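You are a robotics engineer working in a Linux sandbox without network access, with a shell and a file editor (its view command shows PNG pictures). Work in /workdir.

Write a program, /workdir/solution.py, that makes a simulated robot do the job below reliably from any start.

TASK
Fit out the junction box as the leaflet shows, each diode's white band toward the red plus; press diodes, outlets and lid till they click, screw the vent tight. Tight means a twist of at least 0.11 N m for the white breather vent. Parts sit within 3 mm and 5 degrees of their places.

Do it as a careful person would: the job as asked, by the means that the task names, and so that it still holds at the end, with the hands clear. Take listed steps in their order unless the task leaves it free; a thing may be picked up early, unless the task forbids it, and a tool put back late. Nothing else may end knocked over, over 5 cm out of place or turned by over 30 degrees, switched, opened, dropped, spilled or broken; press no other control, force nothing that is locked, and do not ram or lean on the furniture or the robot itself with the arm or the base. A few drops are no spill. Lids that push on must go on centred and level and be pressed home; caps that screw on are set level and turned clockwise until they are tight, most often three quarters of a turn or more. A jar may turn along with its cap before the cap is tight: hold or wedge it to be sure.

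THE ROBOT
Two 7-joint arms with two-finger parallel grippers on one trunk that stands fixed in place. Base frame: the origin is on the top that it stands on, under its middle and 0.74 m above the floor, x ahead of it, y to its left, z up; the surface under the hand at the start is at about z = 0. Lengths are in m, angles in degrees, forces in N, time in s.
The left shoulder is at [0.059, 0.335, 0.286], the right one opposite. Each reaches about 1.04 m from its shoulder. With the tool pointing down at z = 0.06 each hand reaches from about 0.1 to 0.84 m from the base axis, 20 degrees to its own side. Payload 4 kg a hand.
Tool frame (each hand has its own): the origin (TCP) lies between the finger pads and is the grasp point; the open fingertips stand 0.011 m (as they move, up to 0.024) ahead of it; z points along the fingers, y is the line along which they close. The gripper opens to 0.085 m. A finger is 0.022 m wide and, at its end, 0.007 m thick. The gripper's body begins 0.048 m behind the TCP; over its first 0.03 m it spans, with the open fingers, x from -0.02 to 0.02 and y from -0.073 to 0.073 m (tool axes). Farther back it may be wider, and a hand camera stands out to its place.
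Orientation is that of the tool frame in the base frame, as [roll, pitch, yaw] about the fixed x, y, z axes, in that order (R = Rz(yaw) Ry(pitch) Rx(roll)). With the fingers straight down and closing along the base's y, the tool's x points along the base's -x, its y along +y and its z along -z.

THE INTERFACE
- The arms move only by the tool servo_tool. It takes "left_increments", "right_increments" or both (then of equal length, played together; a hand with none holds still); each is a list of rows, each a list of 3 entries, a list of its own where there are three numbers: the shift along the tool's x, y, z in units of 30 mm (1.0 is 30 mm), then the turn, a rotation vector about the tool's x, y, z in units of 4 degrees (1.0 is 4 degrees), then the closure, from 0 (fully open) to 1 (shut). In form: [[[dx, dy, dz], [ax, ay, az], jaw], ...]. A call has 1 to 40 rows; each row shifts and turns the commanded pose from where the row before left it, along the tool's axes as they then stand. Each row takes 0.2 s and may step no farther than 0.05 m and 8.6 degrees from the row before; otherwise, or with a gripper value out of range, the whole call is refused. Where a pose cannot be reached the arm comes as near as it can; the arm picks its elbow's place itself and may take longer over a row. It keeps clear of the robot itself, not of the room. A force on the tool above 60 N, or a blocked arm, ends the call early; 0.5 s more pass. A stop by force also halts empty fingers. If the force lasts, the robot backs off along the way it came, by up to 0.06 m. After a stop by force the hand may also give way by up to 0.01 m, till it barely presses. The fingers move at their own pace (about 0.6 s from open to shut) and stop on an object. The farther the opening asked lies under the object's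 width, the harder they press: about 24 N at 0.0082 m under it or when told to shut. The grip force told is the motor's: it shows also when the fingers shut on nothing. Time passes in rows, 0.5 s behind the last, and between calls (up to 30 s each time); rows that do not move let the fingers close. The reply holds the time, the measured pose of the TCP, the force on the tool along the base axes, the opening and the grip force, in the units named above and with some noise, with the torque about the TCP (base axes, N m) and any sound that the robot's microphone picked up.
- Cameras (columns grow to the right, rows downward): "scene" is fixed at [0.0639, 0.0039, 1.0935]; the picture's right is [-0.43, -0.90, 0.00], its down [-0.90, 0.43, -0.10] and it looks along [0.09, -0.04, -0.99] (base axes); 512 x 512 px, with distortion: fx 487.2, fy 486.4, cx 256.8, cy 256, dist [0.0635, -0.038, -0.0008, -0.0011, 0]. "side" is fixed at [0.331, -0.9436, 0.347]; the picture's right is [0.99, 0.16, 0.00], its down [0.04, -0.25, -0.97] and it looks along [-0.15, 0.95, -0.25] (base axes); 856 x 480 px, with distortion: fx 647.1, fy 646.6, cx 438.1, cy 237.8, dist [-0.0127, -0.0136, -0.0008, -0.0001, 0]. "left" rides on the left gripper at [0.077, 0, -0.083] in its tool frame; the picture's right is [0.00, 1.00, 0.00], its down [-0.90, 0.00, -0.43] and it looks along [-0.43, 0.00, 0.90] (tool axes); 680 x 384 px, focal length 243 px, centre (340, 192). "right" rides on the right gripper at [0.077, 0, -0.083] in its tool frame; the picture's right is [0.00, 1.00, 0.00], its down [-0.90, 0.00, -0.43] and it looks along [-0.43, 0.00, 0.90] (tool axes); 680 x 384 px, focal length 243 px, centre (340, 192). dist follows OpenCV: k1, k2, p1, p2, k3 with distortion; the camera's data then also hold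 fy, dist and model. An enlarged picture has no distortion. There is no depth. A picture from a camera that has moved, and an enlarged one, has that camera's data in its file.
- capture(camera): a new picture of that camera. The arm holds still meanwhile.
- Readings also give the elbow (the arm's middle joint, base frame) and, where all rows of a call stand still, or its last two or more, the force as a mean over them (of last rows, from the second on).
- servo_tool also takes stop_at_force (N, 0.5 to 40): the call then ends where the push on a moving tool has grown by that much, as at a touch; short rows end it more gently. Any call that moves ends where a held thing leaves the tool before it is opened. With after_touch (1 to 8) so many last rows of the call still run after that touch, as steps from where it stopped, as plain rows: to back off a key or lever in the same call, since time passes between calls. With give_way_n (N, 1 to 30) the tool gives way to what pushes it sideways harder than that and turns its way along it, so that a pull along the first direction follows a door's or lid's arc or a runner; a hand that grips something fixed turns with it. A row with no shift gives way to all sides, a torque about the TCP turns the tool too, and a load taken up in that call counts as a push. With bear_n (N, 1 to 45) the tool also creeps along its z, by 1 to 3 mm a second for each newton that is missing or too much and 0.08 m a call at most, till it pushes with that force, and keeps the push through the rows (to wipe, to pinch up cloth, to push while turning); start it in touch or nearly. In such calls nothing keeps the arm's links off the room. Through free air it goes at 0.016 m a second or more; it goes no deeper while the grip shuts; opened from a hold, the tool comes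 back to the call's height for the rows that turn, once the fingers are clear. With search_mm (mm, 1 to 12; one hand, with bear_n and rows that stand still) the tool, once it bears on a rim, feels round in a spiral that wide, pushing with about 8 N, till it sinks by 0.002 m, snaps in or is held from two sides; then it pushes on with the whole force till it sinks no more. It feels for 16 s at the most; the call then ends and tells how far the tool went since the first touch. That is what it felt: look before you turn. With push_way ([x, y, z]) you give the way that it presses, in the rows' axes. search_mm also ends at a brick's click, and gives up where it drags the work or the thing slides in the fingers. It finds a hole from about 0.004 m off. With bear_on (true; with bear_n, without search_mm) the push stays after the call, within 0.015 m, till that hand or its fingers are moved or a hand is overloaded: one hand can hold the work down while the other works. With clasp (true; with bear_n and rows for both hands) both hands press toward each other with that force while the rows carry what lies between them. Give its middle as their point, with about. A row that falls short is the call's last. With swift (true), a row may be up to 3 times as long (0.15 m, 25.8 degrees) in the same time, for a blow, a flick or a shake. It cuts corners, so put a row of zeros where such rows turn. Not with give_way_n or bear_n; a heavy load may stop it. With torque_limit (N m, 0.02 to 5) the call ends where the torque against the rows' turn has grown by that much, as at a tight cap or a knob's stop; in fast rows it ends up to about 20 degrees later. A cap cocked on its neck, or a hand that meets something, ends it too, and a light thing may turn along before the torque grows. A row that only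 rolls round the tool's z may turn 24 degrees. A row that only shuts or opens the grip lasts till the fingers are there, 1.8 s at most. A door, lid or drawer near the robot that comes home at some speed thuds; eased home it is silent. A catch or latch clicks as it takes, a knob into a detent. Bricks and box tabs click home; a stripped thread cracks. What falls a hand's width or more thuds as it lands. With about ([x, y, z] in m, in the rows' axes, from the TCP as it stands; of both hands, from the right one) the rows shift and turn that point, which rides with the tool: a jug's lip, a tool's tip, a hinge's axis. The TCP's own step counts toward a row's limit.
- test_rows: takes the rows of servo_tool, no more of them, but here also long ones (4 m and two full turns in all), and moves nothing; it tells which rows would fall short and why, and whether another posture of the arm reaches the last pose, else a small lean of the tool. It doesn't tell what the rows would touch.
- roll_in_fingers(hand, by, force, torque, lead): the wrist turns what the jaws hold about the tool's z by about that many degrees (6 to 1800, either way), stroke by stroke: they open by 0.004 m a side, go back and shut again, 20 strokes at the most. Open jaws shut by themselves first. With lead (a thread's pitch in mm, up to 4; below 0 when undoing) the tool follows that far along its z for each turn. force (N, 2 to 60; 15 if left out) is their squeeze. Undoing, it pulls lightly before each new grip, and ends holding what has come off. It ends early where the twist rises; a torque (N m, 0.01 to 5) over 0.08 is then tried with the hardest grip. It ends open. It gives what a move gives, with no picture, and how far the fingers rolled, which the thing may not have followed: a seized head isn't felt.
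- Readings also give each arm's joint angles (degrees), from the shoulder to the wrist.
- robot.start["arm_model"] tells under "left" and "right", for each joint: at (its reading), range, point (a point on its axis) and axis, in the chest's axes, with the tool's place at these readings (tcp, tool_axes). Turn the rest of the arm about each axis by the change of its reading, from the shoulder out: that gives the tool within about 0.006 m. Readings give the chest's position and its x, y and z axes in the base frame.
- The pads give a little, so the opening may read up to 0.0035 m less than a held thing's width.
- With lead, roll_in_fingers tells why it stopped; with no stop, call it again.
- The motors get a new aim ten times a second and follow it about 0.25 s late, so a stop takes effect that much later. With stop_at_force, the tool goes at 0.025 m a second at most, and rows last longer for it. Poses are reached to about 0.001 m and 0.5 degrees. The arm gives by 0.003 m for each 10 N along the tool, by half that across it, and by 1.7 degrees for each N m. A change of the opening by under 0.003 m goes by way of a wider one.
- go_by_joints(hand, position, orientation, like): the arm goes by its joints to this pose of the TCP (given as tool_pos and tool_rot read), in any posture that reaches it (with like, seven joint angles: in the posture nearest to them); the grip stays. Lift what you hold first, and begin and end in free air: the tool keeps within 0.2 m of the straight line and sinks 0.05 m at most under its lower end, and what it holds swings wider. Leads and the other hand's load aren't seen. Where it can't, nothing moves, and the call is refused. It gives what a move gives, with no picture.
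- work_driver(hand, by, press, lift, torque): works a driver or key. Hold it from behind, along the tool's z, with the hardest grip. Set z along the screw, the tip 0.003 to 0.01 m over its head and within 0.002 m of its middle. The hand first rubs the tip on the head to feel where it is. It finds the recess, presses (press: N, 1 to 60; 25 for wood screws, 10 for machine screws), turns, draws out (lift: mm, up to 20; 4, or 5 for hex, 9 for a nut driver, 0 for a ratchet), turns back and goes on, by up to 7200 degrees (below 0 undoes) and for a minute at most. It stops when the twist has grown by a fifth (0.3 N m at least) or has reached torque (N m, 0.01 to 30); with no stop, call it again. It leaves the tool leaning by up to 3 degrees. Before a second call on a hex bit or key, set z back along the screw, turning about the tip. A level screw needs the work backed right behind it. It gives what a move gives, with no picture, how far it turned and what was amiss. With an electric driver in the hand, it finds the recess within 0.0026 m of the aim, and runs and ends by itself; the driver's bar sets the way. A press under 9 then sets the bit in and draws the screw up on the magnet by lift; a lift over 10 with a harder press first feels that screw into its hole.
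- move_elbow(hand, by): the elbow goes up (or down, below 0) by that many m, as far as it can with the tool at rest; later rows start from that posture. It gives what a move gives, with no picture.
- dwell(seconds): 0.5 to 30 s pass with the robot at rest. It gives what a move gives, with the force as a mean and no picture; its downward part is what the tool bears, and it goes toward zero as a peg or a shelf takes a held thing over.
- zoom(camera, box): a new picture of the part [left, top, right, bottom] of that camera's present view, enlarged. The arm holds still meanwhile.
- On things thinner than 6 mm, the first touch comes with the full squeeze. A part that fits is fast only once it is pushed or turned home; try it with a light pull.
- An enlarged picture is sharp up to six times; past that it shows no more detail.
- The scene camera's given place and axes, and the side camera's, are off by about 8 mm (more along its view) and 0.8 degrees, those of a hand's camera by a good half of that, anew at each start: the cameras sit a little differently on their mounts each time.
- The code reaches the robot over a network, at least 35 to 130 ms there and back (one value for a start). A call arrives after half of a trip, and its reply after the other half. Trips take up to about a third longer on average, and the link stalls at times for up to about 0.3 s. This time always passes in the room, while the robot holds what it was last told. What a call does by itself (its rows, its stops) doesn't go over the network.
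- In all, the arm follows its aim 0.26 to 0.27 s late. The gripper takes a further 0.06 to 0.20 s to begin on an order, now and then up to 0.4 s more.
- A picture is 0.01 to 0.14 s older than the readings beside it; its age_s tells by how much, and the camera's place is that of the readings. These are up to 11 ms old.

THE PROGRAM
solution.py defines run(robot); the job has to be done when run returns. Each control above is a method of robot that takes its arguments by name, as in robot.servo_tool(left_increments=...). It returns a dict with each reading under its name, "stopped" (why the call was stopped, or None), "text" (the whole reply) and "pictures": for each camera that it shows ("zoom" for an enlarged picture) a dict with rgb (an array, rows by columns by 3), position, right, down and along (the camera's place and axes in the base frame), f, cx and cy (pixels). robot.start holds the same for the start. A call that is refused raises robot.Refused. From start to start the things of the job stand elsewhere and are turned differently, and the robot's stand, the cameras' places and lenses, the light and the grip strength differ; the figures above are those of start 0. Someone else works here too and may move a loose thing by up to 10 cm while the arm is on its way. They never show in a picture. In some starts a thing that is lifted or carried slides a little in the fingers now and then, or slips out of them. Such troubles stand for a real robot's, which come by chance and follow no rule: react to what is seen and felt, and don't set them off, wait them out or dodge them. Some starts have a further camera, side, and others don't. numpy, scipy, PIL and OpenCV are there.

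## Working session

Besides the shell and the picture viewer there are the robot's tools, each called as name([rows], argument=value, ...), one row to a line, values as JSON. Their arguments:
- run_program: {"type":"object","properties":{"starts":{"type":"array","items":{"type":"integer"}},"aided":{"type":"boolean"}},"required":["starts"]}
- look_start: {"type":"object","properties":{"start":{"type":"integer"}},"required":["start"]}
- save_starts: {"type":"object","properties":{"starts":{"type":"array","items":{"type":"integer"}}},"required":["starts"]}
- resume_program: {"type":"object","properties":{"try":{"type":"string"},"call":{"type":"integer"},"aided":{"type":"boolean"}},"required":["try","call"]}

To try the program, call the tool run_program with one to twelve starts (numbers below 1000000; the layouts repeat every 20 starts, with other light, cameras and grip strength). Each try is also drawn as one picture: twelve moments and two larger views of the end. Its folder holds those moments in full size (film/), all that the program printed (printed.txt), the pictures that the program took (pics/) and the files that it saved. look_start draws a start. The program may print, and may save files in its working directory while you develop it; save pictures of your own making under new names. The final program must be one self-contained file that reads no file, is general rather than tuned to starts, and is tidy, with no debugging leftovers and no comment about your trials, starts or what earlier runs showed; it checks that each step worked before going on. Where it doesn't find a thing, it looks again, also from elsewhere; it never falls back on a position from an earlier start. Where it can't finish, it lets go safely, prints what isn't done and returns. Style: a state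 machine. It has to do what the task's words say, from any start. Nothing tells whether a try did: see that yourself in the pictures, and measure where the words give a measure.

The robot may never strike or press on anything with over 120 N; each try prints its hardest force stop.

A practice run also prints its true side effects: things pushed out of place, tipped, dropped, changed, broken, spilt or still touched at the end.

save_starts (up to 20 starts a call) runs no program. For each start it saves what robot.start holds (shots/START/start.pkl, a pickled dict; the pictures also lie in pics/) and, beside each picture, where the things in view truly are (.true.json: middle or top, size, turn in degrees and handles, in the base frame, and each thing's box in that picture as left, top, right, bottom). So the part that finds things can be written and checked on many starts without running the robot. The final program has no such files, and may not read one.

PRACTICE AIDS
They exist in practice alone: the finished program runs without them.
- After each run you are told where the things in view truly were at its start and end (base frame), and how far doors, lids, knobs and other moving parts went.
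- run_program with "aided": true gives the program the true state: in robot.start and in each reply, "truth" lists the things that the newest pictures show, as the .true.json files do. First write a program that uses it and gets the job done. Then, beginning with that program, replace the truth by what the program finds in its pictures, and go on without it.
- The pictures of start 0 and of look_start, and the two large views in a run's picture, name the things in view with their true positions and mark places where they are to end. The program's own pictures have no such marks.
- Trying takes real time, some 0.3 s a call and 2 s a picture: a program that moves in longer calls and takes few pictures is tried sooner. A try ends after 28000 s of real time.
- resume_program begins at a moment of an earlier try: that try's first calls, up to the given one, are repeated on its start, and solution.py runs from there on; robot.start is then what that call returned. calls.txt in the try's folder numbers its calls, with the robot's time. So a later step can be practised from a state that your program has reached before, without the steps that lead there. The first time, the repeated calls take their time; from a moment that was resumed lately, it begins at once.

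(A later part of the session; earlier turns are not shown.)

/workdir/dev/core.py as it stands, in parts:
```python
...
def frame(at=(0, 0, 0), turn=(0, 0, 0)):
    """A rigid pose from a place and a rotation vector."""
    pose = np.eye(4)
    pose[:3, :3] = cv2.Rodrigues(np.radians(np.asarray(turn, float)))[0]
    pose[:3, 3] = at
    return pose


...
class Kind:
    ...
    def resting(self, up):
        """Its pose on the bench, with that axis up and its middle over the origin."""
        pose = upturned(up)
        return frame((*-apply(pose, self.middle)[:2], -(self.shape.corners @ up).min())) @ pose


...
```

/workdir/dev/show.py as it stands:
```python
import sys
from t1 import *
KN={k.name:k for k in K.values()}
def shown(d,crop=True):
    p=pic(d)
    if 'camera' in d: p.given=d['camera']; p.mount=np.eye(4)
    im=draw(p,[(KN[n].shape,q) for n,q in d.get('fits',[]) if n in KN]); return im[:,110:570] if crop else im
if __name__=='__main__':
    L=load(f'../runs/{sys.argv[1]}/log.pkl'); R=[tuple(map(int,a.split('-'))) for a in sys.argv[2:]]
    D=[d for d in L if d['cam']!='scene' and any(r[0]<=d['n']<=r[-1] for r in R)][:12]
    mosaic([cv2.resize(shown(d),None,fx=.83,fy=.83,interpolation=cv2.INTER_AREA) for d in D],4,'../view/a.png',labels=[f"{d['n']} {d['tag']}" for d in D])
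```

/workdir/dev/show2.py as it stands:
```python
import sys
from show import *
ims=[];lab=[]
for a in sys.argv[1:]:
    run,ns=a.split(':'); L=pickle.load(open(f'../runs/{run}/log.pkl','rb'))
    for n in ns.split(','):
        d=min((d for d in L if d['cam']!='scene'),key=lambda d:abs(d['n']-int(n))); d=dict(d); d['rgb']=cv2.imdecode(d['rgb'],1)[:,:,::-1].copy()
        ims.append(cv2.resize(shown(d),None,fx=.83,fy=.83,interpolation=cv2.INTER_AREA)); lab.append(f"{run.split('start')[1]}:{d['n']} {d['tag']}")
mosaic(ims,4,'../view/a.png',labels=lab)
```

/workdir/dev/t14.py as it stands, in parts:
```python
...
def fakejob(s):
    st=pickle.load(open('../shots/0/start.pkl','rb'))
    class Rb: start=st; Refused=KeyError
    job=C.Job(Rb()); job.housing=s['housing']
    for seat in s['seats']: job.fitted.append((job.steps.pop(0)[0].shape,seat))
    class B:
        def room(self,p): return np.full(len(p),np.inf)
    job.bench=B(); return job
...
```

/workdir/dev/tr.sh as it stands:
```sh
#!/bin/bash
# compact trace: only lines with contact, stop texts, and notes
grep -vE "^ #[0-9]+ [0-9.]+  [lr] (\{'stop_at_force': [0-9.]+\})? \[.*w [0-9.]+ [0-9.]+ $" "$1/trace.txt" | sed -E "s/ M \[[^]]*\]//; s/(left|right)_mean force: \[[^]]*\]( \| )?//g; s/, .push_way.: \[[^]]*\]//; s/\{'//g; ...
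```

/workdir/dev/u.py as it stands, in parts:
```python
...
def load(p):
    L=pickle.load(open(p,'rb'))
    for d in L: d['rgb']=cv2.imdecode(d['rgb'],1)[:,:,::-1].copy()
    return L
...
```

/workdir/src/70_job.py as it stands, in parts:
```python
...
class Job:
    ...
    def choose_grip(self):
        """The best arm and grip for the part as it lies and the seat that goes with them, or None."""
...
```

```bash
cd /workdir/dev; cat > t16.py <<'E'
from t14 import *
import itertools
S=pickle.load(open('../runs/022_start35/snaps.pkl','rb'))
for done in map(int,sys.argv[1:]):
    s=[S[k] for k in sorted(S) if S[k]['done']==done and S[k]['state']=='pick'][0]
    job=fakejob(s); k=job.kind; print(k.name)
    for c,dist,bs in (((60,332),95,(-110,-70,-30,10,50)),((60,332),120,(-70,-30,10,50)),((0,0),100,(0,40,70))):
        for b in bs:
            p=np.r_[c,0]+(dist+(55 if k is C.LID else 0))*C.frame(turn=b*C.Z)[:3,0]; row=[]
            for h in np.linspace(0,k.period,4,endpoint=False)[:1 if k is C.VENT else 4]+7:
                job.part=C.frame(p,h*C.Z)@k.resting(C.Z); ch=job.choose_grip()
                row.append('NONE' if not ch else f"{ch[0].name[0]}{'S' if ch[1].next_up is None else 'm'}{ch[1].cost:.0f}")
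            print('  ',p[:2].round(),row,flush=True)
E
(OMP_NUM_THREADS=1 timeout 570 python3 t16.py 0 4 10 > /tmp/a1.txt 2>&1 &) ; OMP_NUM_THREADS=1 timeout 570 python3 t16.py 7 9; cat /tmp/a1.txt
```

```text
red outlet
   [ 28. 243.] ['rm56', 'NONE', 'rS30', 'NONE']
   [ 92. 243.] ['rm78', 'lS34', 'rm67', 'lS34']
   [142. 284.] ['rS24', 'rm62', 'lS34', 'rS24']
   [154. 348.] ['lS34', 'lm78', 'lS34', 'lm73']
   [121. 405.] ['lS34', 'lS36', 'lS36', 'lS44']
   [101. 219.] ['rS34', 'rS12', 'rm62', 'rS12']
   [164. 272.] ['rS24', 'lS34', 'lS34', 'rS24']
   [178. 353.] ['lS34', 'lm73', 'lS34', 'lm73']
   [137. 424.] ['lS34', 'lS34', 'lS34', 'lS34']
   [100.   0.] ['lS2', 'lm72', 'lS12', 'lm64']
   [77. 64.] ['lS14', 'rS12', 'lS22', 'rS12']
   [34. 94.] ['rm73', 'rS12', 'rm67', 'rS12']
lid
   [  9. 191.] ['rS0', 'rS0', 'rS0', 'rS0']
   [111. 191.] ['rS12', 'rS12', 'rS26', 'rS12']
   [190. 257.] ['rS12', 'rS12', 'lS26', 'rS26']
   [208. 358.] ['rS34', 'lS26', 'lS26', 'lS26']
   [156. 447.] ['lS26', 'lm109', 'lS26', 'lS26']
   [120. 168.] ['rS12', 'rS12', 'rS12', 'rS12']
   [212. 244.] ['rS12', 'rS12', 'rS12', 'rS26']
   [232. 362.] ['lS36', 'lS26', 'lS26', 'lS26']
   [172. 466.] ['lS26', 'lm109', 'lS26', 'lS26']
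   [155.   0.] ['lS0', 'lS0', 'lS0', 'lS0']
   [119. 100.] ['rS0', 'rS0', 'rS0', 'rS0']
   [ 53. 146.] ['rS0', 'rS0', 'rS0', 'rS0']
terminal block
   [ 28. 243.] ['rm67', 'rm58', 'rS40', 'rS14']
   [ 92. 243.] ['lS34', 'rS24', 'lm67', 'rS34']
   [142. 284.] ['rS24', 'rS24', 'rS24', 'rm62']
   [154. 348.] ['lm67', 'rS34', 'lS34', 'lS36']
   [121. 405.] ['lS44', 'lm67', 'lS36', 'lS34']
   [101. 219.] ['rS12', 'rS24', 'rS34', 'rS12']
   [164. 272.] ['rS24', 'rS24', 'rS24', 'rm62']
   [178. 353.] ['lm67', 'rS24', 'lS34', 'lS34']
   [137. 424.] ['lS34', 'rS34', 'lS34', 'lS34']
   [100.   0.] ['lm62', 'lS24', 'lS24', 'rS34']
   [77. 64.] ['rS18', 'rm56', 'lS24', 'rS16']
   [34. 94.] ['rS12', 'rS40', 'rm56', 'rS12']
diode
   [ 28. 243.] ['rm67', 'rS26', 'rm67', 'rS26']
   [ 92. 243.] ['lS34', 'lm67', 'lm67', 'rS60']
   [142. 284.] ['rS24', 'rS24', 'rS24', 'rS24']
   [154. 348.] ['lm67', 'lS34', 'lm67', 'lm67']
   [121. 405.] ['lm70', 'lS36', 'lS44', 'lm70']
   [101. 219.] ['rS12', 'rm56', 'rS12', 'rS34']
   [164. 272.] ['rS24', 'rS24', 'rS24', 'rS24']
   [178. 353.] ['lm67', 'lS34', 'lm67', 'lS46']
   [137. 424.] ['lm67', 'lS34', 'lS34', 'lm67']
   [100.   0.] ['lm56', 'lS12', 'lm56', 'lS12']
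   [77. 64.] ['rS12', 'lS14', 'rS12', 'lS14']
   [34. 94.] ['rS12', 'rm56', 'rS12', 'rm56']
vent
   [ 28. 243.] ['rm56']
   [ 92. 243.] ['rm62']
   [142. 284.] ['rm62']
   [154. 348.] ['lm67']
   [121. 405.] ['lm67']
   [101. 219.] ['rm56']
   [164. 272.] ['rm62']
   [178. 353.] ['lm67']
   [137. 424.] ['lm67']
   [100.   0.] ['lm56']
   [77. 64.] ['rm56']
   [34. 94.] ['rm56']
```

```bash
cd /workdir; cat runs/022_start38/printed.txt; dev/tr.sh runs/022_start38 190 | grep -vE "^ #[0-9]+ [0-9.]+  [lr]  \[.*[0-9] $|move_elbow|   off" | tail -120
```

```text
drop terminal block
carry: on purpose
nudge: the fingers cannot get at the terminal block
Not done: terminal block, terminal block, terminal block, diode, diode, diode, red outlet, blue outlet, lid, vent
real 971 s
   rummage #146 terminal block 30 [(1.14 [395.0 -160.0 19.0] [-0.01 -0.57 0.82]) (1.14 [395.0 -160.0 19.0] [-0.0 -0.57 0.82])]
== PICK terminal block call 146 cpu 92
   grip right 40 52 0.0 None
== NUDGE terminal block call 146 cpu 97
 #150 276.8  r saf: 4} [395.2 -164.7 52.3] F [-0.3 0.1 1.1] w 0.0 24.5 stopped in row 8 : TOUCH
 #151 278.6  r bear_n: 4} [395.3 -164.8 52.0] F [-0.8 -1.3 5.0] w 0.0 25.2 
   drag [-22.0 0.05 0.0]
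== FIND terminal block call 153 cpu 97
   locate terminal block []
   rummage #159 terminal block 30 [(1.14 [393.0 -160.0 20.0] [0.03 -0.5 0.87]) (1.14 [393.0 -160.0 20.0] [0.03 -0.5 0.87])]
== PICK terminal block call 159 cpu 106
   grip right 40 52 0.0 None
== NUDGE terminal block call 159 cpu 110
 #163 306.5  r saf: 4} [393.7 -164.0 52.0] F [-0.4 0.0 0.7] w 0.0 27.7 stopped in row 8 : TOUCH
 #164 308.3  r bear_n: 4} [394.0 -163.9 51.8] F [-0.4 -0.1 2.6] w 0.0 25.0 
   drag [10.96 -19.08 0.0]
== FIND terminal block call 166 cpu 110
   locate terminal block []
   rummage #172 terminal block 30 [(1.11 [399.0 -160.0 20.0] [0.0 -0.6 0.8]) (1.11 [399.0 -160.0 20.0] [0.0 -0.6 0.8])]
== PICK terminal block call 172 cpu 119
   grip right 40 52 0.0 None
== NUDGE terminal block call 172 cpu 122
 #176 336.3  r saf: 4} [399.4 -163.7 52.1] F [0.7 -0.6 1.1] w 0.0 24.9 stopped in row 8 : TOUCH
 #177 338.1  r bear_n: 4} [399.5 -163.7 51.9] F [-0.5 -0.3 3.0] w 0.0 24.6 
   drag [-11.04 -19.03 0.0]
== FIND terminal block call 179 cpu 123
   locate terminal block []
   rummage #185 terminal block 30 [(1.16 [395.0 -161.0 20.0] [0.0 -0.6 0.8]) (1.16 [395.0 -161.0 20.0] [0.0 -0.6 0.8])]
== PICK terminal block call 185 cpu 131
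   grip right 40 52 0.0 None
== NUDGE terminal block call 185 cpu 134
 #189 366.0  r saf: 4} [395.2 -165.4 52.2] F [0.1 -0.7 1.2] w 0.0 24.7 stopped in row 7 : TOUCH
 #190 367.8  r bear_n: 4} [395.5 -165.0 52.0] F [-1.0 -0.7 3.0] w 0.0 24.9 
   drag [-22.0 0.05 0.0]
== FIND terminal block call 192 cpu 135
   locate terminal block []
   rummage #198 terminal block 30 [(1.14 [393.0 -160.0 20.0] [0.04 -0.49 0.87]) (1.14 [393.0 -160.0 20.0] [0.04 -0.49 0.87])]
== PICK terminal block call 198 cpu 144
   grip right 40 52 0.0 None
== NUDGE terminal block call 198 cpu 147
 #202 396.9  r saf: 4} [394.3 -164.1 52.1] F [0.2 0.1 1.3] w 0.0 25.1 stopped in row 8 : TOUCH
 #203 398.6  r bear_n: 4} [394.6 -164.1 52.0] F [0.0 0.9 3.0] w 0.0 24.8 
   drag [10.96 -19.08 0.0]
== FIND terminal block call 205 cpu 148
   locate terminal block []
   rummage #211 terminal block 30 [(1.14 [398.0 -160.0 20.0] [-0.02 -0.53 0.85]) (1.14 [398.0 -160.0 20.0] [-0.02 -0.53 0.85])]
== PICK terminal block call 211 cpu 157
   grip right 40 52 0.0 None
== NUDGE terminal block call 211 cpu 161
 #215 428.8  r saf: 4} [397.9 -164.2 51.7] F [0.0 -0.5 0.3] w 0.0 28.0 stopped in row 8 : TOUCH
 #216 430.6  r bear_n: 4} [398.1 -164.3 51.2] F [-1.2 -0.1 3.9] w 0.0 25.2 
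   drag [-11.04 -19.03 0.0]
== FIND terminal block call 218 cpu 162
   locate terminal block []
   rummage #224 terminal block 30 [(1.16 [394.0 -161.0 19.0] [-0.0 -0.6 0.8]) (1.16 [394.0 -161.0 19.0] [-0.0 -0.6 0.8])]
== PICK terminal block call 224 cpu 171
   grip right 40 52 0.0 None
== NUDGE terminal block call 224 cpu 175
 #228 460.7  r saf: 4} [395.0 -164.6 52.3] F [-0.6 0.0 0.2] w 0.1 24.3 stopped in row 8 : TOUCH
 #229 462.5  r bear_n: 4} [395.1 -164.6 52.1] F [-0.4 -0.7 4.2] w 0.1 25.1 
   drag [-22.0 0.05 0.0]
== FIND terminal block call 231 cpu 176
   locate terminal block []
   rummage #237 terminal block 30 [(1.16 [393.0 -161.0 20.0] [0.03 -0.5 0.86]) (1.15 [393.0 -161.0 20.0] [0.03 -0.5 0.86])]
== PICK terminal block call 237 cpu 186
   grip right 40 52 0.0 None
== NUDGE terminal block call 237 cpu 192
 #241 494.8  r saf: 4} [394.0 -165.3 52.3] F [0.1 0.0 0.0] w 0.1 28.1 stopped in row 8 : TOUCH
 #242 496.6  r bear_n: 4} [394.3 -165.3 52.1] F [-0.1 -0.3 3.0] w 0.1 24.8 
   drag [10.96 -19.08 0.0]
== FIND terminal block call 244 cpu 193
   locate terminal block []
   rummage #250 terminal block 30 [(1.16 [398.0 -161.0 20.0] [-0.0 -0.59 0.81]) (1.16 [398.0 -161.0 20.0] [-0.0 -0.59 0.81])]
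== PICK terminal block call 250 cpu 203
   grip right 40 52 0.0 None
== NUDGE terminal block call 250 cpu 207
!! SETBACK the fingers cannot get at the terminal block
   drag [22.0 -0.05 0.0]
== RECOVER terminal block call 250 cpu 207
== FIND terminal block call 251 cpu 207
   locate terminal block []
   rummage #257 terminal block 30 [(1.16 [398.0 -160.0 20.0] [-0.0 -0.58 0.81]) (1.15 [398.0 -160.0 20.0] [-0.0 -0.58 0.81])]
== PICK terminal block call 257 cpu 218
   grip right 40 52 0.0 None
== NUDGE terminal block call 257 cpu 222
 #261 546.7  r saf: 4} [396.7 -164.4 52.0] F [1.1 0.5 0.6] w 0.2 25.0 stopped in row 9 : TOUCH
 #262 548.5  r bear_n: 4} [396.8 -164.4 51.8] F [0.0 -0.7 5.4] w 0.2 24.8 
   drag [-11.04 -19.03 0.0]
== FIND terminal block call 264 cpu 223
   locate terminal block []
   rummage #270 terminal block 30 [(1.1 [394.0 -161.0 20.0] [-0.0 -0.61 0.79]) (1.1 [394.0 -161.0 20.0] [-0.0 -0.61 0.79])]
== PICK terminal block call 270 cpu 232
   grip right 40 52 0.0 None
== NUDGE terminal block call 270 cpu 236
 #274 578.3  r saf: 4} [394.2 -164.8 52.3] F [0.1 0.6 1.1] w 0.0 25.0 stopped in row 9 : TOUCH
 #275 580.0  r bear_n: 4} [394.4 -164.8 52.0] F [-0.4 -0.3 4.9] w 0.0 24.9 
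   drag [-22.0 0.05 0.0]
== FIND terminal block call 277 cpu 237
   locate terminal block []
   rummage #283 terminal block 30 [(1.16 [393.0 -160.0 20.0] [0.04 -0.49 0.87]) (1.16 [393.0 -160.0 20.0] [0.04 -0.49 0.87])]
== PICK terminal block call 283 cpu 246
   grip right 40 52 0.0 None
== NUDGE terminal block call 283 cpu 250
 #287 608.7  r saf: 4} [394.6 -165.1 52.0] F [0.2 0.4 1.8] w 0.3 27.0 stopped in row 7 : TOUCH
 #288 610.4  r bear_n: 4} [394.9 -165.1 51.7] F [-0.1 -1.1 3.5] w 0.3 25.1 
   drag [10.96 -19.08 0.0]
== FIND terminal block call 290 cpu 251
   locate terminal block []
   rummage #296 terminal block 30 [(1.02 [403.0 -166.0 21.0] [-0.32 -0.02 0.95]) (1.02 [403.0 -166.0 21.0] [-0.32 -0.02 0.95])]
== PICK terminal block call 296 cpu 261
   fit terminal block [0.11 0.28 0.04 0.46 -0.41 -0.12] 0.92
   fit terminal block [-0.22 -0.0 -0.05 0.21 -0.09 -0.11] 0.93
   fit terminal block [-0.14 -0.32 -0.06 0.02 0.14 0.03] 0.95
   fit terminal block [0.35 0.16 0.02 -0.22 -0.84 0.51] 0.94
   grip right 18 30 68.5 [0.0 0.0 1.0]
== SET_DOWN terminal block call 306 cpu 262
   fit terminal block [0.07 -0.03 -0.09 -0.12 0.11 -0.03] 0.95
 #311 648.6  r saf: 4} [304.9 22.6 31.7] F [0.7 0.5 0.3] w 18.0 34.9 stopped in row 6 : TOUCH
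== GIVE_UP terminal block call 313 cpu 262
== FINISH terminal block call 313 cpu 262
```

```bash
cd /workdir/dev; OMP_NUM_THREADS=1 python3 show2.py 022_start38:143,146,156,159,293,296,300,305; ../dev/tr.sh ../runs/022_start38 190 | grep -vE "^ #[0-9]+ [0-9.]+  [lr]  \[.*[0-9] $|move_elbow|   off" | head -60; python3 - <<'E'
import pickle
S=pickle.load(open('../runs/022_start38/snaps.pkl','rb')); print(S[146]['housing'].round(2))
E
```

```text
== SURVEY terminal block call 0 cpu 1
== CALIBRATE terminal block call 15 cpu 9
== FIND terminal block call 42 cpu 23
   locate terminal block [(0.57 [222.0 -68.0 0.0] [0.0 0.0 1.0]) (0.13 [225.8 -77.3 9.0] [-0.0 1.0 0.02])]
   rummage #51 terminal block 30 [(0.77 [222.0 -67.0 5.0] [-0.01 -0.14 0.99]) (0.77 [222.0 -67.0 5.0] [0.01 0.14 0.99])]
== PICK terminal block call 51 cpu 35
   fit terminal block [-0.05 1.02 0.07 0.85 0.06 -0.29] 0.67
   fit terminal block [0.12 0.02 -0.06 1.39 0.05 0.04] 0.65
   fit terminal block [-0.14 -0.01 -0.05 2.89 -0.17 -0.03] 0.95
   fit terminal block [0.23 0.55 0.06 3.96 -0.13 0.08] 0.98
   grip left 40 52 52.5 [0.0 0.0 1.0]
== SET_DOWN terminal block call 61 cpu 36
   fit terminal block [0.03 -0.12 -0.14 0.02 -0.08 0.06] 0.96
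 #66 117.1  l saf: 4} [159.8 -119.4 26.0] F [1.2 -0.3 -0.1] w 40.0 34.9 stopped in row 7 : TOUCH
== FIND terminal block call 68 cpu 36
   locate terminal block [(0.84 [160.3 -120.0 0.2] [-0.01 0.02 1.0]) (0.28 [155.4 -126.0 20.0] [1.0 -0.04 0.01])]
== PICK terminal block call 74 cpu 37
   fit terminal block [-0.05 -0.19 -0.09 -0.85 -0.21 0.1] 0.93
   fit terminal block [-0.11 0.35 -0.13 -0.55 -0.2 -0.13] 0.9
   fit terminal block [-0.12 -0.57 -0.11 -0.35 -0.13 -0.05] 0.88
   fit terminal block [-0.24 0.25 -0.15 -0.36 0.07 -0.46] 0.97
   grip left 40 52 0.0 None
== CARRY terminal block call 84 cpu 38
   fit terminal block [-0.02 -0.02 -0.03 -0.2 0.07 0.06] 0.98
   fit housing [-0.59 0.42 0.0 0.0 0.0 0.09] 0.85
== INSERT terminal block call 90 cpu 38
 #91 146.0  l saf: 4} [384.1 -141.3 33.7] F [0.5 0.8 1.1] w 40.4 34.6 stopped in row 9 : TOUCH
 #92 147.8  l bear_n: 6} [384.8 -142.2 33.6] F [-0.6 1.4 5.8] w 40.4 34.8 
== CHECK terminal block call 94 cpu 38
   fit terminal block [0.95 -0.52 -0.08 -0.01 0.04 0.34] 0.98
== FIND terminal block call 95 cpu 38
   locate terminal block [(0.85 [290.8 -47.4 -0.0] [0.0 0.0 1.0]) (0.24 [283.7 -48.4 20.0] [1.0 -0.02 -0.0])]
== PICK terminal block call 101 cpu 42
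   fit terminal block [0.05 -0.08 -0.07 -0.11 0.03 -0.13] 0.93
   fit terminal block [-0.21 0.21 -0.02 -0.23 0.01 -0.09] 0.96
   fit terminal block [-0.02 0.02 0.04 0.0 0.04 0.14] 0.94
   fit terminal block [-0.22 -0.14 -0.06 -0.65 0.15 -0.58] 0.98
   grip left 40 52 0.0 None
== CARRY terminal block call 111 cpu 42
   DROPPED at [20.43 21.26 0.0]
!! SETBACK on purpose
== RECOVER terminal block call 116 cpu 42
== FIND terminal block call 118 cpu 42
   locate terminal block []
   rummage #124 terminal block 90 [(1.09 [398.0 -160.0 19.0] [0.0 -0.62 0.78]) (1.09 [398.0 -160.0 19.0] [0.0 -0.62 0.78])]
   locate terminal block []
   rummage #133 terminal block 30 [(1.17 [398.0 -160.0 20.0] [-0.01 -0.6 0.8]) (1.17 [398.0 -160.0 20.0] [-0.01 -0.6 0.8])]
== PICK terminal block call 133 cpu 80
   grip right 40 52 0.0 None
== NUDGE terminal block call 133 cpu 82
 #137 245.5  r saf: 4} [397.9 -164.3 52.0] F [0.1 0.1 1.3] w 0.0 24.7 stopped in row 8 : TOUCH
 #138 247.3  r bear_n: 4} [398.2 -164.5 51.5] F [-1.2 -0.9 3.8] w 0.0 25.5 
   drag [-11.04 -19.03 0.0]
== FIND terminal block call 140 cpu 83
   locate terminal block []
   rummage #146 terminal block 30 [(1.14 [395.0 -160.0 19.0] [-0.01 -0.57 0.82]) (1.14 [395.0 -160.0 19.0] [-0.0 -0.57 0.82])]
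== PICK terminal block call 146 cpu 92
   grip right 40 52 0.0 None
== NUDGE terminal block call 146 cpu 97
 #150 276.8  r saf: 4} [395.2 -164.7 52.3] F [-0.3 0.1 1.1] w 0.0 24.5 stopped in row 8 : TOUCH
[[   1.      0.      0.    377.67]
 [  -0.      1.      0.   -179.63]
 [   0.      0.      1.      0.  ]
 [   0.      0.      0.      1.  ]]
```

View /workdir/view/a.png

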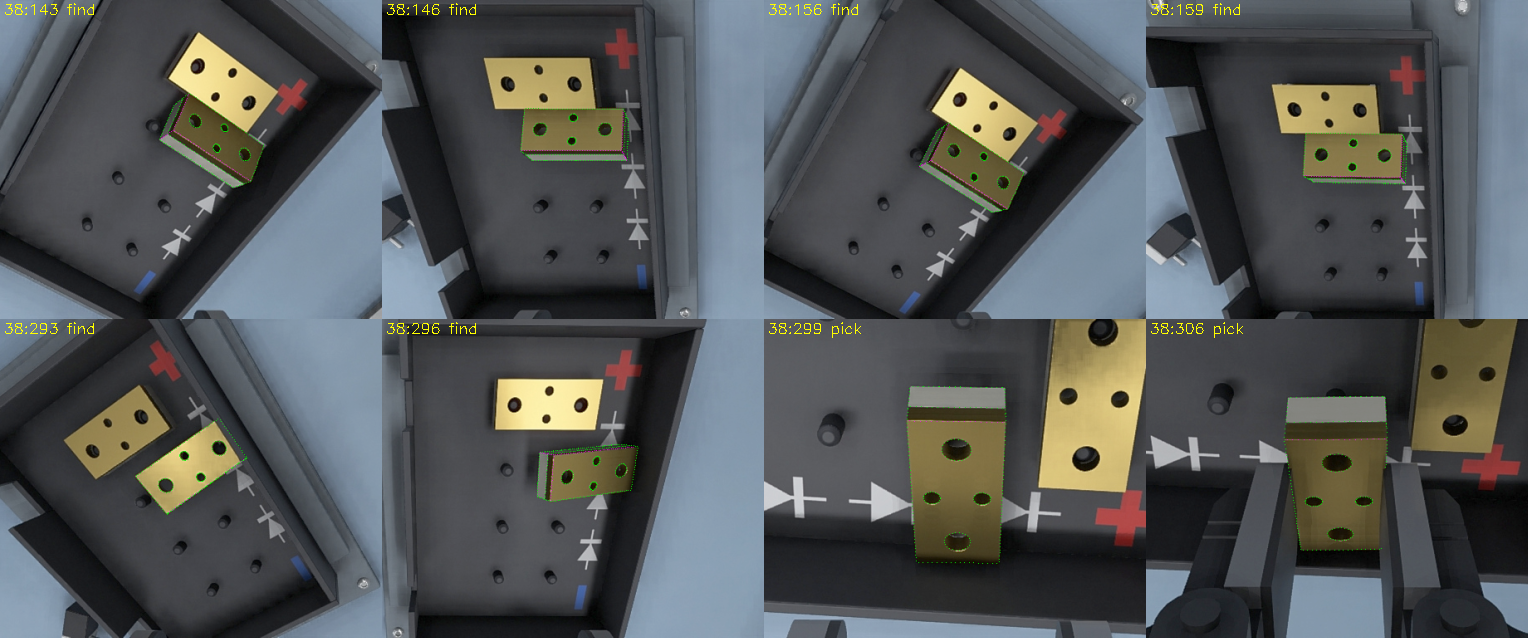

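```bash
cd /workdir; cat runs/022_start28/printed.txt; dev/tr.sh runs/022_start28 200 | grep -E "^==|!!|locate|rummage|DROP|grip|drag|left the|slip|thud" | cut -c1-170 | awk '/== (CHECK|INSERT|PRESS)/{next} {print}' | head -190
```

```text
carry: stopped in row 20 (left hand): the held thing left the tool; the commanded pose is now the measured one
find: no terminal block is to be seen
drop diode
carry: on purpose
carry: a pose is out of reach
carry: stopped in row 13 (left hand): the held thing left the tool; the commanded pose is now the measured one
drop lid
carry: on purpose
carry: stopped in row 10 (right hand): the held thing left the tool; the commanded pose is now the measured one
real 3601 s
Traceback (most recent call last):
  File "solution.py", line 2006, in run
    try: job.run()
         ~~~~~~~^^
  File "solution.py", line 1315, in run
    state = getattr(self, state.name.lower())()
  File "solution.py", line 1968, in g
    try: return f()
                ~^^
  File "solution.py", line 1729, in find
    found = self.inspect(place)
  File "solution.py", line 1516, in inspect
    pictures = self.views(place, kind.radius + 18)
  File "solution.py", line 1476, in views
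    return [self.arm.look(place, radius + 27, self.assembly()) for _ in self.visit(place, radius)]
                                                                        ~~~~~~~~~~^^^^^^^^^^^^^^^
  File "solution.py", line 1469, in visit
    self.travel(pose)
    ~~~~~~~~~~~^^^^^^
  File "solution.py", line 1391, in travel
    self.arm.travel(goal, height, room)
    ~~~~~~~~~~~~~~~^^^^^^^^^^^^^^^^^^^^
  File "solution.py", line 1013, in travel
    if self.can_follow(poses):
       ~~~~~~~~~~~~~~~^^^^^^^
  File "solution.py", line 951, in can_follow
    return "fall short" not in self.robot.test_rows(**{f"{self.name}_increments": self.rows(sparse)})["text"]
                               ~~~~~~~~~~~~~~~~~~~~^^^^^^^^^^^^^^^^^^^^^^^^^^^^^^^^^^^^^^^^^^^^^^^^^^
  File "solution.py", line 1913, in g
    if _tm.time()-s.t0 > 3600: raise TimeoutError('dev cap')
                               ^^^^^^^^^^^^^^^^^^^^^^^^^^^^^
TimeoutError: dev cap
== SURVEY terminal block call 0 cpu 1
== CALIBRATE terminal block call 15 cpu 9
== FIND terminal block call 43 cpu 23
   locate terminal block [(0.68 [420.2 325.1 -0.1] [0.01 -0.01 1.0]) (0.16 [412.6 338.2 9.0] [0.01 1.0 -0.01])]
== PICK terminal block call 52 cpu 26
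   grip left 40 52 0.0 None
== CARRY terminal block call 62 cpu 27
 #64 108.1  l  [396.8 163.4 70.3] F [-0.3 -0.6 0.2] w 0.0 25.9 stopped in row 20 : the held thing left the tool; the commanded pose is now the measured one
!! SETBACK stopped in row 20 : the held thing left the tool; the commanded pose is now the measured one
== RECOVER terminal block call 64 cpu 27
== FIND terminal block call 66 cpu 27
   locate terminal block []
   rummage #72 terminal block 90 [(-0.27 [378.0 24.0 3.0] [0.07 0.98 0.19]) (-0.27 [376.0 25.0 5.0] [0.1 0.99 0.03])]
   locate terminal block [(0.77 [314.9 157.3 0.0] [-0.0 -0.01 1.0]) (0.2 [307.6 159.4 9.0] [0.01 1.0 0.01])]
   rummage #78 terminal block 90 [(0.98 [315.0 157.0 5.0] [-0.0 -0.01 1.0]) (0.97 [315.0 157.0 5.0] [-0.01 -0.01 1.0])]
   locate terminal block [(0.8 [314.3 157.4 -0.4] [0.0 0.03 1.0]) (0.27 [311.9 145.5 20.0] [1.0 -0.06 0.01])]
== PICK terminal block call 84 cpu 86
   grip left 40 52 0.0 None
== CARRY terminal block call 94 cpu 86
== FIND terminal block call 105 cpu 86
   locate terminal block [(0.71 [299.9 343.1 -0.1] [-0.0 -0.0 1.0]) (0.23 [309.6 338.3 20.0] [1.0 0.03 0.03])]
== PICK terminal block call 123 cpu 99
   grip left 40 52 12.0 None
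== CARRY terminal block call 133 cpu 100
== FIND terminal block call 145 cpu 100
   locate terminal block [(0.78 [277.9 233.3 -0.3] [-0.01 -0.01 1.0]) (0.12 [281.3 246.4 20.0] [1.0 0.0 -0.02])]
== PICK terminal block call 151 cpu 103
   grip left 40 52 12.0 None
== CARRY terminal block call 161 cpu 104
== FIND terminal block call 172 cpu 104
   locate terminal block [(0.12 [240.3 180.4 20.0] [1.0 -0.02 0.01]) (0.09 [232.9 190.9 10.0] [0.0 -0.0 -1.0])]
   rummage #190 terminal block 30 [(-0.74 [207.0 151.0 6.0] [1.0 0.0 0.0]) (-0.76 [207.0 151.0 6.0] [1.0 0.0 0.0])]
   locate terminal block []
   rummage #196 terminal block 30 [(0.04 [405.0 93.0 20.0] [0.98 -0.21 -0.03]) (0.03 [398.0 93.0 19.0] [-0.99 -0.16 -0.03])]
   locate terminal block []
   rummage #202 terminal block 30 [(-0.43 [417.0 121.0 7.0] [0.23 0.97 -0.02]) (-0.45 [415.0 121.0 7.0] [-0.23 0.97 0.0])]
   locate terminal block []
   rummage #208 terminal block 90 [(0.24 [384.0 7.0 16.0] [-0.02 0.01 1.0]) (0.24 [384.0 7.0 16.0] [-0.02 0.01 1.0])]
   locate terminal block []
   rummage #214 terminal block 30 [(-0.28 [353.0 -22.0 5.0] [0.06 1.0 -0.02]) (-0.29 [352.0 -24.0 4.0] [-0.03 0.99 0.16])]
   locate terminal block []
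   locate terminal block []
   locate terminal block [(0.11 [235.8 177.7 20.0] [1.0 0.01 -0.0]) (0.08 [246.0 192.7 10.0] [-0.0 -0.0 -1.0])]
   locate terminal block []
   locate terminal block [(0.09 [367.6 386.6 0.1] [-0.0 0.0 1.0])]
   locate terminal block [(0.22 [357.4 533.5 10.0] [0.01 -0.0 -1.0]) (0.22 [361.0 407.9 9.0] [-0.0 1.0 -0.0])]
   locate terminal block []
   locate terminal block []
   locate terminal block [(0.15 [231.6 178.0 20.0] [1.0 0.02 0.0])]
   locate terminal block []
   locate terminal block []
   locate terminal block []
   locate terminal block []
   locate terminal block []
   locate terminal block [(0.15 [550.9 231.0 10.0] [-0.01 0.0 -1.0])]
   locate terminal block []
   locate terminal block [(0.36 [547.9 388.6 10.0] [-0.0 -0.0 -1.0])]
   locate terminal block [(0.09 [558.2 366.2 10.0] [0.0 -0.0 -1.0])]
   rummage #346 terminal block 30 [(0.02 [562.0 380.0 43.0] [-0.89 0.24 -0.4]) (0.01 [571.0 371.0 43.0] [-0.37 0.21 -0.91])]
   locate terminal block [(0.13 [545.8 390.0 10.0] [-0.0 -0.0 -1.0]) (0.11 [401.8 530.5 9.0] [0.0 1.0 0.0])]
   locate terminal block []
   rummage #358 terminal block 30 [(-0.19 [323.0 -55.0 7.0] [0.99 0.11 -0.06]) (-0.19 [324.0 -55.0 0.0] [0.99 -0.01 -0.16])]
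   locate terminal block []
   rummage #364 terminal block 30 [(-0.01 [318.0 -5.0 4.0] [-0.0 0.94 -0.33]) (-0.05 [318.0 -12.0 2.0] [-0.17 0.96 -0.21])]
   locate terminal block []
   rummage #370 terminal block 30 [(0.01 [321.0 34.0 4.0] [-0.01 1.0 -0.0]) (0.0 [321.0 37.0 4.0] [0.0 1.0 -0.0])]
   locate terminal block []
   rummage #376 terminal block 30 [(-0.08 [378.0 -53.0 5.0] [0.0 0.92 -0.4]) (-0.09 [378.0 -58.0 7.0] [-0.01 0.94 -0.35])]
   locate terminal block []
   rummage #382 terminal block 30 [(0.12 [384.0 33.0 15.0] [0.01 0.06 1.0]) (-0.18 [377.0 -10.0 4.0] [0.09 0.96 0.27])]
   locate terminal block []
   rummage #388 terminal block 30 [(0.19 [384.0 59.0 15.0] [0.0 0.01 1.0]) (0.09 [384.0 60.0 16.0] [-0.01 0.34 0.94])]
!! SETBACK no terminal block is to be seen
== RECOVER terminal block call 388 cpu 282
== FIND terminal block call 389 cpu 282
   locate terminal block [(0.14 [241.3 181.0 20.0] [1.0 -0.01 0.0]) (0.11 [233.0 190.9 10.0] [0.0 0.0 -1.0])]
   rummage #407 terminal block 30 [(-0.74 [207.0 151.0 6.0] [1.0 0.0 0.0]) (-0.76 [207.0 151.0 6.0] [1.0 0.0 0.0])]
   locate terminal block []
   rummage #413 terminal block 30 [(0.03 [399.0 93.0 20.0] [0.99 0.11 -0.02]) (-0.05 [396.0 97.0 48.0] [0.84 0.54 0.11])]
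   locate terminal block []
   rummage #419 terminal block 30 [(-0.34 [416.0 114.0 9.0] [0.01 0.92 -0.39]) (-0.48 [416.0 123.0 8.0] [-0.03 0.99 -0.11])]
   locate terminal block []
   rummage #425 terminal block 90 [(0.08 [384.0 7.0 14.0] [-0.16 0.02 0.99]) (0.04 [384.0 61.0 14.0] [0.02 -0.18 0.98])]
   locate terminal block []
   rummage #431 terminal block 90 [(0.23 [384.0 59.0 15.0] [-0.02 -0.01 1.0]) (-0.43 [302.0 -3.0 7.0] [0.04 1.0 -0.01])]
   locate terminal block []
   rummage #437 terminal block 30 [(0.23 [384.0 59.0 15.0] [-0.01 -0.05 1.0]) (0.21 [384.0 59.0 15.0] [0.01 0.08 1.0])]
   locate terminal block []
   rummage #443 terminal block 90 [(-0.33 [374.0 -248.0 55.0] [-0.87 -0.44 -0.23]) (-0.58 [296.0 -254.0 7.0] [-0.01 0.71 -0.7])]
   locate terminal block [(0.12 [236.0 181.2 20.0] [1.0 -0.01 -0.0]) (0.07 [247.9 192.8 10.0] [-0.0 0.0 -1.0])]
   rummage #449 terminal block 90 [(-0.02 [392.0 200.0 33.0] [0.27 0.1 0.96]) (-0.07 [390.0 199.0 34.0] [0.37 0.07 0.93])]
   locate terminal block []
   rummage #455 terminal block 90 [(-0.06 [360.0 -402.0 50.0] [0.69 0.45 -0.57]) (-0.12 [363.0 -396.0 61.0] [-0.69 -0.49 -0.53])]
   locate terminal block [(0.08 [369.0 384.1 0.1] [0.0 0.0 1.0])]
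   rummage #461 terminal block 90 [(-0.02 [379.0 410.0 46.0] [0.72 -0.01 0.69]) (-0.03 [377.0 410.0 59.0] [0.22 -0.53 0.82])]
   locate terminal block [(0.28 [363.2 429.3 9.0] [0.01 1.0 0.06]) (0.2 [355.9 533.6 10.0] [0.01 -0.0 -1.0])]
   rummage #467 terminal block 90 [(0.04 [341.0 562.0 56.0] [-0.39 0.48 -0.79]) (0.03 [357.0 448.0 45.0] [0.81 -0.53 0.24])]
   locate terminal block []
   rummage #473 terminal block 30 [(-0.36 [364.0 455.0 17.0] [-0.97 0.09 -0.24]) (-0.43 [364.0 444.0 16.0] [-0.86 -0.46 -0.19])]
   locate terminal block [(0.26 [347.5 546.3 9.9] [-0.02 -0.01 -1.0]) (0.1 [346.9 526.3 20.0] [1.0 0.01 -0.03])]
   rummage #479 terminal block 30 [(0.28 [348.0 546.0 3.0] [0.01 -0.08 -1.0]) (0.21 [348.0 547.0 5.0] [0.1 -0.08 -0.99])]
   locate terminal block []
   rummage #485 terminal block 30 [(-0.36 [361.0 423.0 17.0] [0.99 0.09 -0.07]) (-0.37 [385.0 430.0 67.0] [-0.82 0.33 0.46])]
   locate terminal block []
   rummage #491 terminal block 90 [(-0.3 [47.0 -89.0 7.0] [0.25 0.6 0.76]) (-0.31 [49.0 -89.0 7.0] [0.51 0.6 0.62])]
   locate terminal block []
   rummage #497 terminal block 90 [(-0.23 [52.0 -250.0 49.0] [-0.75 -0.23 0.63]) (-0.27 [51.0 -250.0 47.0] [0.82 0.15 0.56])]
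   locate terminal block [(0.06 [233.9 167.0 10.0] [0.0 0.0 -1.0])]
   rummage #506 terminal block 90 [(-0.51 [48.0 70.0 7.0] [-0.04 0.99 -0.13]) (-0.56 [50.0 68.0 7.0] [-0.01 1.0 0.1])]
   locate terminal block []
   rummage #515 terminal block 90 [(-0.52 [141.0 -412.0 2.0] [0.01 1.0 0.07]) (-0.55 [44.0 -413.0 -1.0] [-0.13 0.99 0.06])]
   locate terminal block []
   rummage #524 terminal block 90 [(-0.79 [140.0 230.0 6.0] [0.0 1.0 0.0]) (-0.81 [50.0 230.0 6.0] [0.0 1.0 0.0])]
   locate terminal block []
   rummage #533 terminal block 90 [(-0.71 [50.0 385.0 -1.0] [-0.49 0.87 -0.05]) (-0.79 [52.0 388.0 7.0] [-0.05 0.99 0.12])]
   locate terminal block []
   rummage #539 terminal block 90 [(0.06 [551.0 8.0 10.0] [0.03 -0.46 -0.89]) (0.06 [385.0 61.0 12.0] [-0.14 -0.26 0.95])]
   locate terminal block [(0.12 [441.6 -241.0 0.0] [0.0 0.0 1.0])]
   rummage #548 terminal block 90 [(-0.11 [549.0 -90.0 14.0] [0.01 0.57 -0.82]) (-0.11 [551.0 -79.0 36.0] [0.97 -0.02 0.25])]
   locate terminal block [(0.15 [554.4 231.6 10.0] [-0.01 0.0 -1.0])]
   rummage #557 terminal block 90 [(0.68 [402.0 208.0 17.0] [0.0 -0.02 1.0]) (0.67 [402.0 208.0 17.0] [0.0 -0.02 1.0])]
   locate terminal block []
   rummage #563 terminal block 30 [(0.72 [402.0 208.0 17.0] [-0.0 -0.01 1.0]) (0.72 [402.0 208.0 17.0] [-0.0 -0.01 1.0])]
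== PICK terminal block call 563 cpu 888
   grip left 18 30 50.0 [0.0 0.0 1.0]
== SET_DOWN terminal block call 573 cpu 889
== FIND terminal block call 580 cpu 889
   locate terminal block [(0.74 [250.5 -44.9 -0.1] [0.0 -0.01 1.0]) (0.16 [241.9 -46.0 9.0] [0.0 1.0 0.01])]
== PICK terminal block call 586 cpu 890
   grip left 40 52 0.0 None
== CARRY terminal block call 596 cpu 891
== FIND diode call 606 cpu 891
   locate diode [(0.9 [364.4 -121.9 -0.1] [-0.0 0.01 1.0]) (0.52 [352.9 -124.2 7.0] [-1.0 0.01 0.01])]
== PICK diode call 612 cpu 896
   grip left 14 26 0.0 None
== CARRY diode call 622 cpu 897
   DROPPED at [24.26 -39.49 0.0]
!! SETBACK on purpose
== RECOVER diode call 627 cpu 897
== FIND diode call 629 cpu 897
   locate diode [(0.76 [299.5 57.2 -0.0] [0.01 0.01 1.0]) (0.43 [294.1 58.0 18.8] [0.02 0.0 -1.0])]
   rummage #635 diode 90 [(0.86 [299.0 57.0 9.0] [0.02 0.05 1.0]) (0.86 [299.0 57.0 9.0] [0.02 0.05 1.0])]
   locate diode []
   rummage #641 diode 30 [(0.73 [401.0 -20.0 29.0] [-0.0 0.02 1.0]) (0.73 [401.0 -20.0 29.0] [-0.01 0.02 1.0])]
== PICK diode call 641 cpu 947
   grip left 14 26 96.0 [0.0 0.0 1.0]
== SET_DOWN diode call 651 cpu 949
== FIND diode call 658 cpu 950
   locate diode [(0.89 [190.3 -75.5 -0.1] [-0.0 0.01 1.0]) (0.43 [190.0 -72.8 19.0] [-0.01 -0.0 -1.0])]
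== PICK diode call 664 cpu 951
   grip left 14 26 0.0 None
== CARRY diode call 674 cpu 952
== FIND diode call 689 cpu 952
   locate diode [(0.9 [495.9 78.1 -0.4] [0.0 -0.0 1.0]) (0.44 [493.5 76.5 18.8] [-0.0 0.0 -1.0])]
== PICK diode call 707 cpu 971
   grip left 14 26 0.0 None
== CARRY diode call 717 cpu 971
== FIND diode call 731 cpu 972
   locate diode [(0.87 [300.3 56.9 -0.2] [-0.0 0.0 1.0]) (0.44 [311.2 49.7 7.0] [-1.0 -0.0 -0.0])]
== PICK diode call 737 cpu 976
   grip left 14 20 45.5 None
== CARRY diode call 747 cpu 977
!! SETBACK a pose is out of reach
== RECOVER diode call 747 cpu 977
== SET_DOWN diode call 749 cpu 977
== FIND diode call 756 cpu 977
   locate diode [(0.8 [226.4 31.5 6.9] [-1.0 0.0 -0.0]) (0.66 [201.5 39.1 6.9] [1.0 0.0 -0.01])]
== PICK diode call 762 cpu 979
   grip right 23 35 0.0 [0.0 0.0 1.0]
== SET_DOWN diode call 775 cpu 979
== FIND diode call 782 cpu 979
   locate diode [(0.87 [187.6 74.1 0.3] [0.0 0.0 1.0]) (0.36 [198.1 78.4 7.1] [-1.0 0.0 0.01])]
== PICK diode call 788 cpu 981
   grip right 14 26 0.0 None
== CARRY diode call 798 cpu 982
== FIND red outlet call 811 cpu 982
   locate red outlet [(0.73 [197.9 -140.1 -0.2] [0.02 0.0 1.0]) (0.55 [197.7 -140.4 19.8] [0.02 -0.0 -1.0])]
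== PICK red outlet call 820 cpu 986
   grip left 22 34 0.0 None
== CARRY red outlet call 830 cpu 987
 #832 1915.3  l  [408.3 31.4 81.2] F [0.6 -0.4 -0.1] w 0.1 25.7 stopped in row 13 : the held thing left the tool; the commanded pose is now the measured one
!! SETBACK stopped in row 13 : the held thing left the tool; the commanded pose is now the measured one
== RECOVER red outlet call 832 cpu 987
== FIND red outlet call 834 cpu 987
   locate red outlet [(0.17 [305.4 -27.4 -0.0] [0.02 -0.0 1.0]) (0.17 [308.6 -37.1 11.1] [-0.02 -1.0 0.0])]
   rummage #840 red outlet 90 [(0.73 [305.0 -34.0 27.0] [0.57 -0.03 0.82]) (0.73 [305.0 -34.0 27.0] [0.57 -0.02 0.82])]
   locate red outlet [(0.16 [307.2 -26.5 -0.0] [0.01 0.0 1.0]) (0.16 [310.0 -27.7 20.0] [0.01 0.0 -1.0])]
   rummage #846 red outlet 30 [(0.92 [305.0 -34.0 27.0] [0.57 -0.01 0.82]) (0.92 [305.0 -34.0 27.0] [0.57 -0.01 0.82])]
== PICK red outlet call 846 cpu 1038
   grip left 22 34 50.0 [0.0 0.0 1.0]
```

```bash
cd /workdir/dev; python3 - <<'E'
import pickle,json
for t in json.load(open('../shots/8/pics/000_scene.true.json'))['things']: print(t['name'],t.get('centre'),t.get('size'),t.get('foot_top_z'))
L=pickle.load(open('../runs/022_start28/log.pkl','rb')); last=None
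for d in L:
    if d['n']>600: break
    b=sorted(tuple(t['centre']) for t in (d['truth'] or []) if 'terminal block' in t['name'])
    if b!=last and d['n']<200: print(d['n'],b); last=b
for n in range(20):
    for t in json.load(open(f'../shots/{n}/pics/000_scene.true.json'))['things']:
        if any(k in t['name'] for k in('terminal block','bypass diode','cable outlet','vent','lid')) and t['foot_top_z'][0]>0.002: print(n,t['name'],t['centre'],t['foot_top_z'])
E
OMP_NUM_THREADS=1 python3 show2.py 022_start28:69,72,75,78,446,449,560,563
```

```text
brass terminal block [0.278, 0.233, 0.005] [0.018, 0.04, 0.01] [0.0, 0.01]
brass terminal block [0.315, 0.157, 0.005] [0.018, 0.04, 0.01] [0.0, 0.01]
brass terminal block [0.42, 0.325, 0.005] [0.018, 0.04, 0.01] [0.0, 0.01]
brass terminal block [0.3, 0.343, 0.005] [0.018, 0.04, 0.01] [0.0, 0.01]
bypass diode [0.364, -0.122, 0.01] [0.023, 0.014, 0.019] [0.0, 0.019]
bypass diode [0.496, 0.078, 0.01] [0.023, 0.014, 0.019] [0.0, 0.019]
bypass diode [0.3, 0.057, 0.01] [0.023, 0.014, 0.019] [0.0, 0.019]
red cable outlet [0.197, -0.141, 0.01] [0.022, 0.078, 0.02] [0.0, 0.02]
blue cable outlet [0.113, -0.188, 0.01] [0.022, 0.078, 0.02] [0.0, 0.02]
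finned lid [0.377, -0.236, 0.011] [0.132, 0.1, 0.022] [0.0, 0.022]
white breather vent [0.239, 0.181, 0.01] [0.022, 0.022, 0.019] [0.0, 0.019]
diode board [0.408, 0.21, 0.006] [0.136, 0.1, 0.012] [0.0, 0.012]
scrap tray [0.428, 0.43, 0.015] [0.11, 0.13, 0.03] [0.0, 0.03]
worn wheel [0.288, 0.44, 0.013] [0.052, 0.049, 0.026] [0.0, 0.026]
junction box housing [0.378, 0.02, 0.021] [0.132, 0.1, 0.03] [0.006, 0.036]
roller leaflet [0.636, 0.58, 0.133] [0.42, 0.193, 0.265] [0.0, 0.265]
7 [(0.278, 0.233, 0.005), (0.3, 0.343, 0.005), (0.315, 0.157, 0.005), (0.42, 0.325, 0.005)]
62 [(0.278, 0.233, 0.005), (0.3, 0.343, 0.005), (0.315, 0.157, 0.005), (0.42, 0.325, 0.017)]
69 [(0.278, 0.233, 0.005), (0.3, 0.343, 0.005), (0.315, 0.157, 0.005), (0.402, 0.208, 0.017)]
94 [(0.278, 0.233, 0.005), (0.3, 0.343, 0.005), (0.316, 0.157, 0.017), (0.402, 0.208, 0.017)]
97 [(0.278, 0.233, 0.005), (0.3, 0.343, 0.005), (0.384, 0.059, 0.052), (0.402, 0.208, 0.017)]
105 [(0.278, 0.233, 0.005), (0.3, 0.343, 0.005), (0.385, 0.059, 0.015), (0.402, 0.208, 0.017)]
133 [(0.278, 0.233, 0.005), (0.3, 0.343, 0.017), (0.385, 0.059, 0.015), (0.402, 0.208, 0.017)]
136 [(0.278, 0.233, 0.005), (0.385, 0.033, 0.052), (0.385, 0.059, 0.015), (0.402, 0.208, 0.017)]
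145 [(0.278, 0.233, 0.005), (0.385, 0.032, 0.015), (0.385, 0.059, 0.015), (0.402, 0.208, 0.017)]
161 [(0.278, 0.234, 0.018), (0.385, 0.032, 0.015), (0.385, 0.059, 0.015), (0.402, 0.208, 0.017)]
164 [(0.385, 0.006, 0.05), (0.385, 0.032, 0.015), (0.385, 0.059, 0.015), (0.402, 0.208, 0.017)]
172 [(0.384, 0.007, 0.015), (0.384, 0.033, 0.015), (0.384, 0.059, 0.015), (0.402, 0.208, 0.017)]
```

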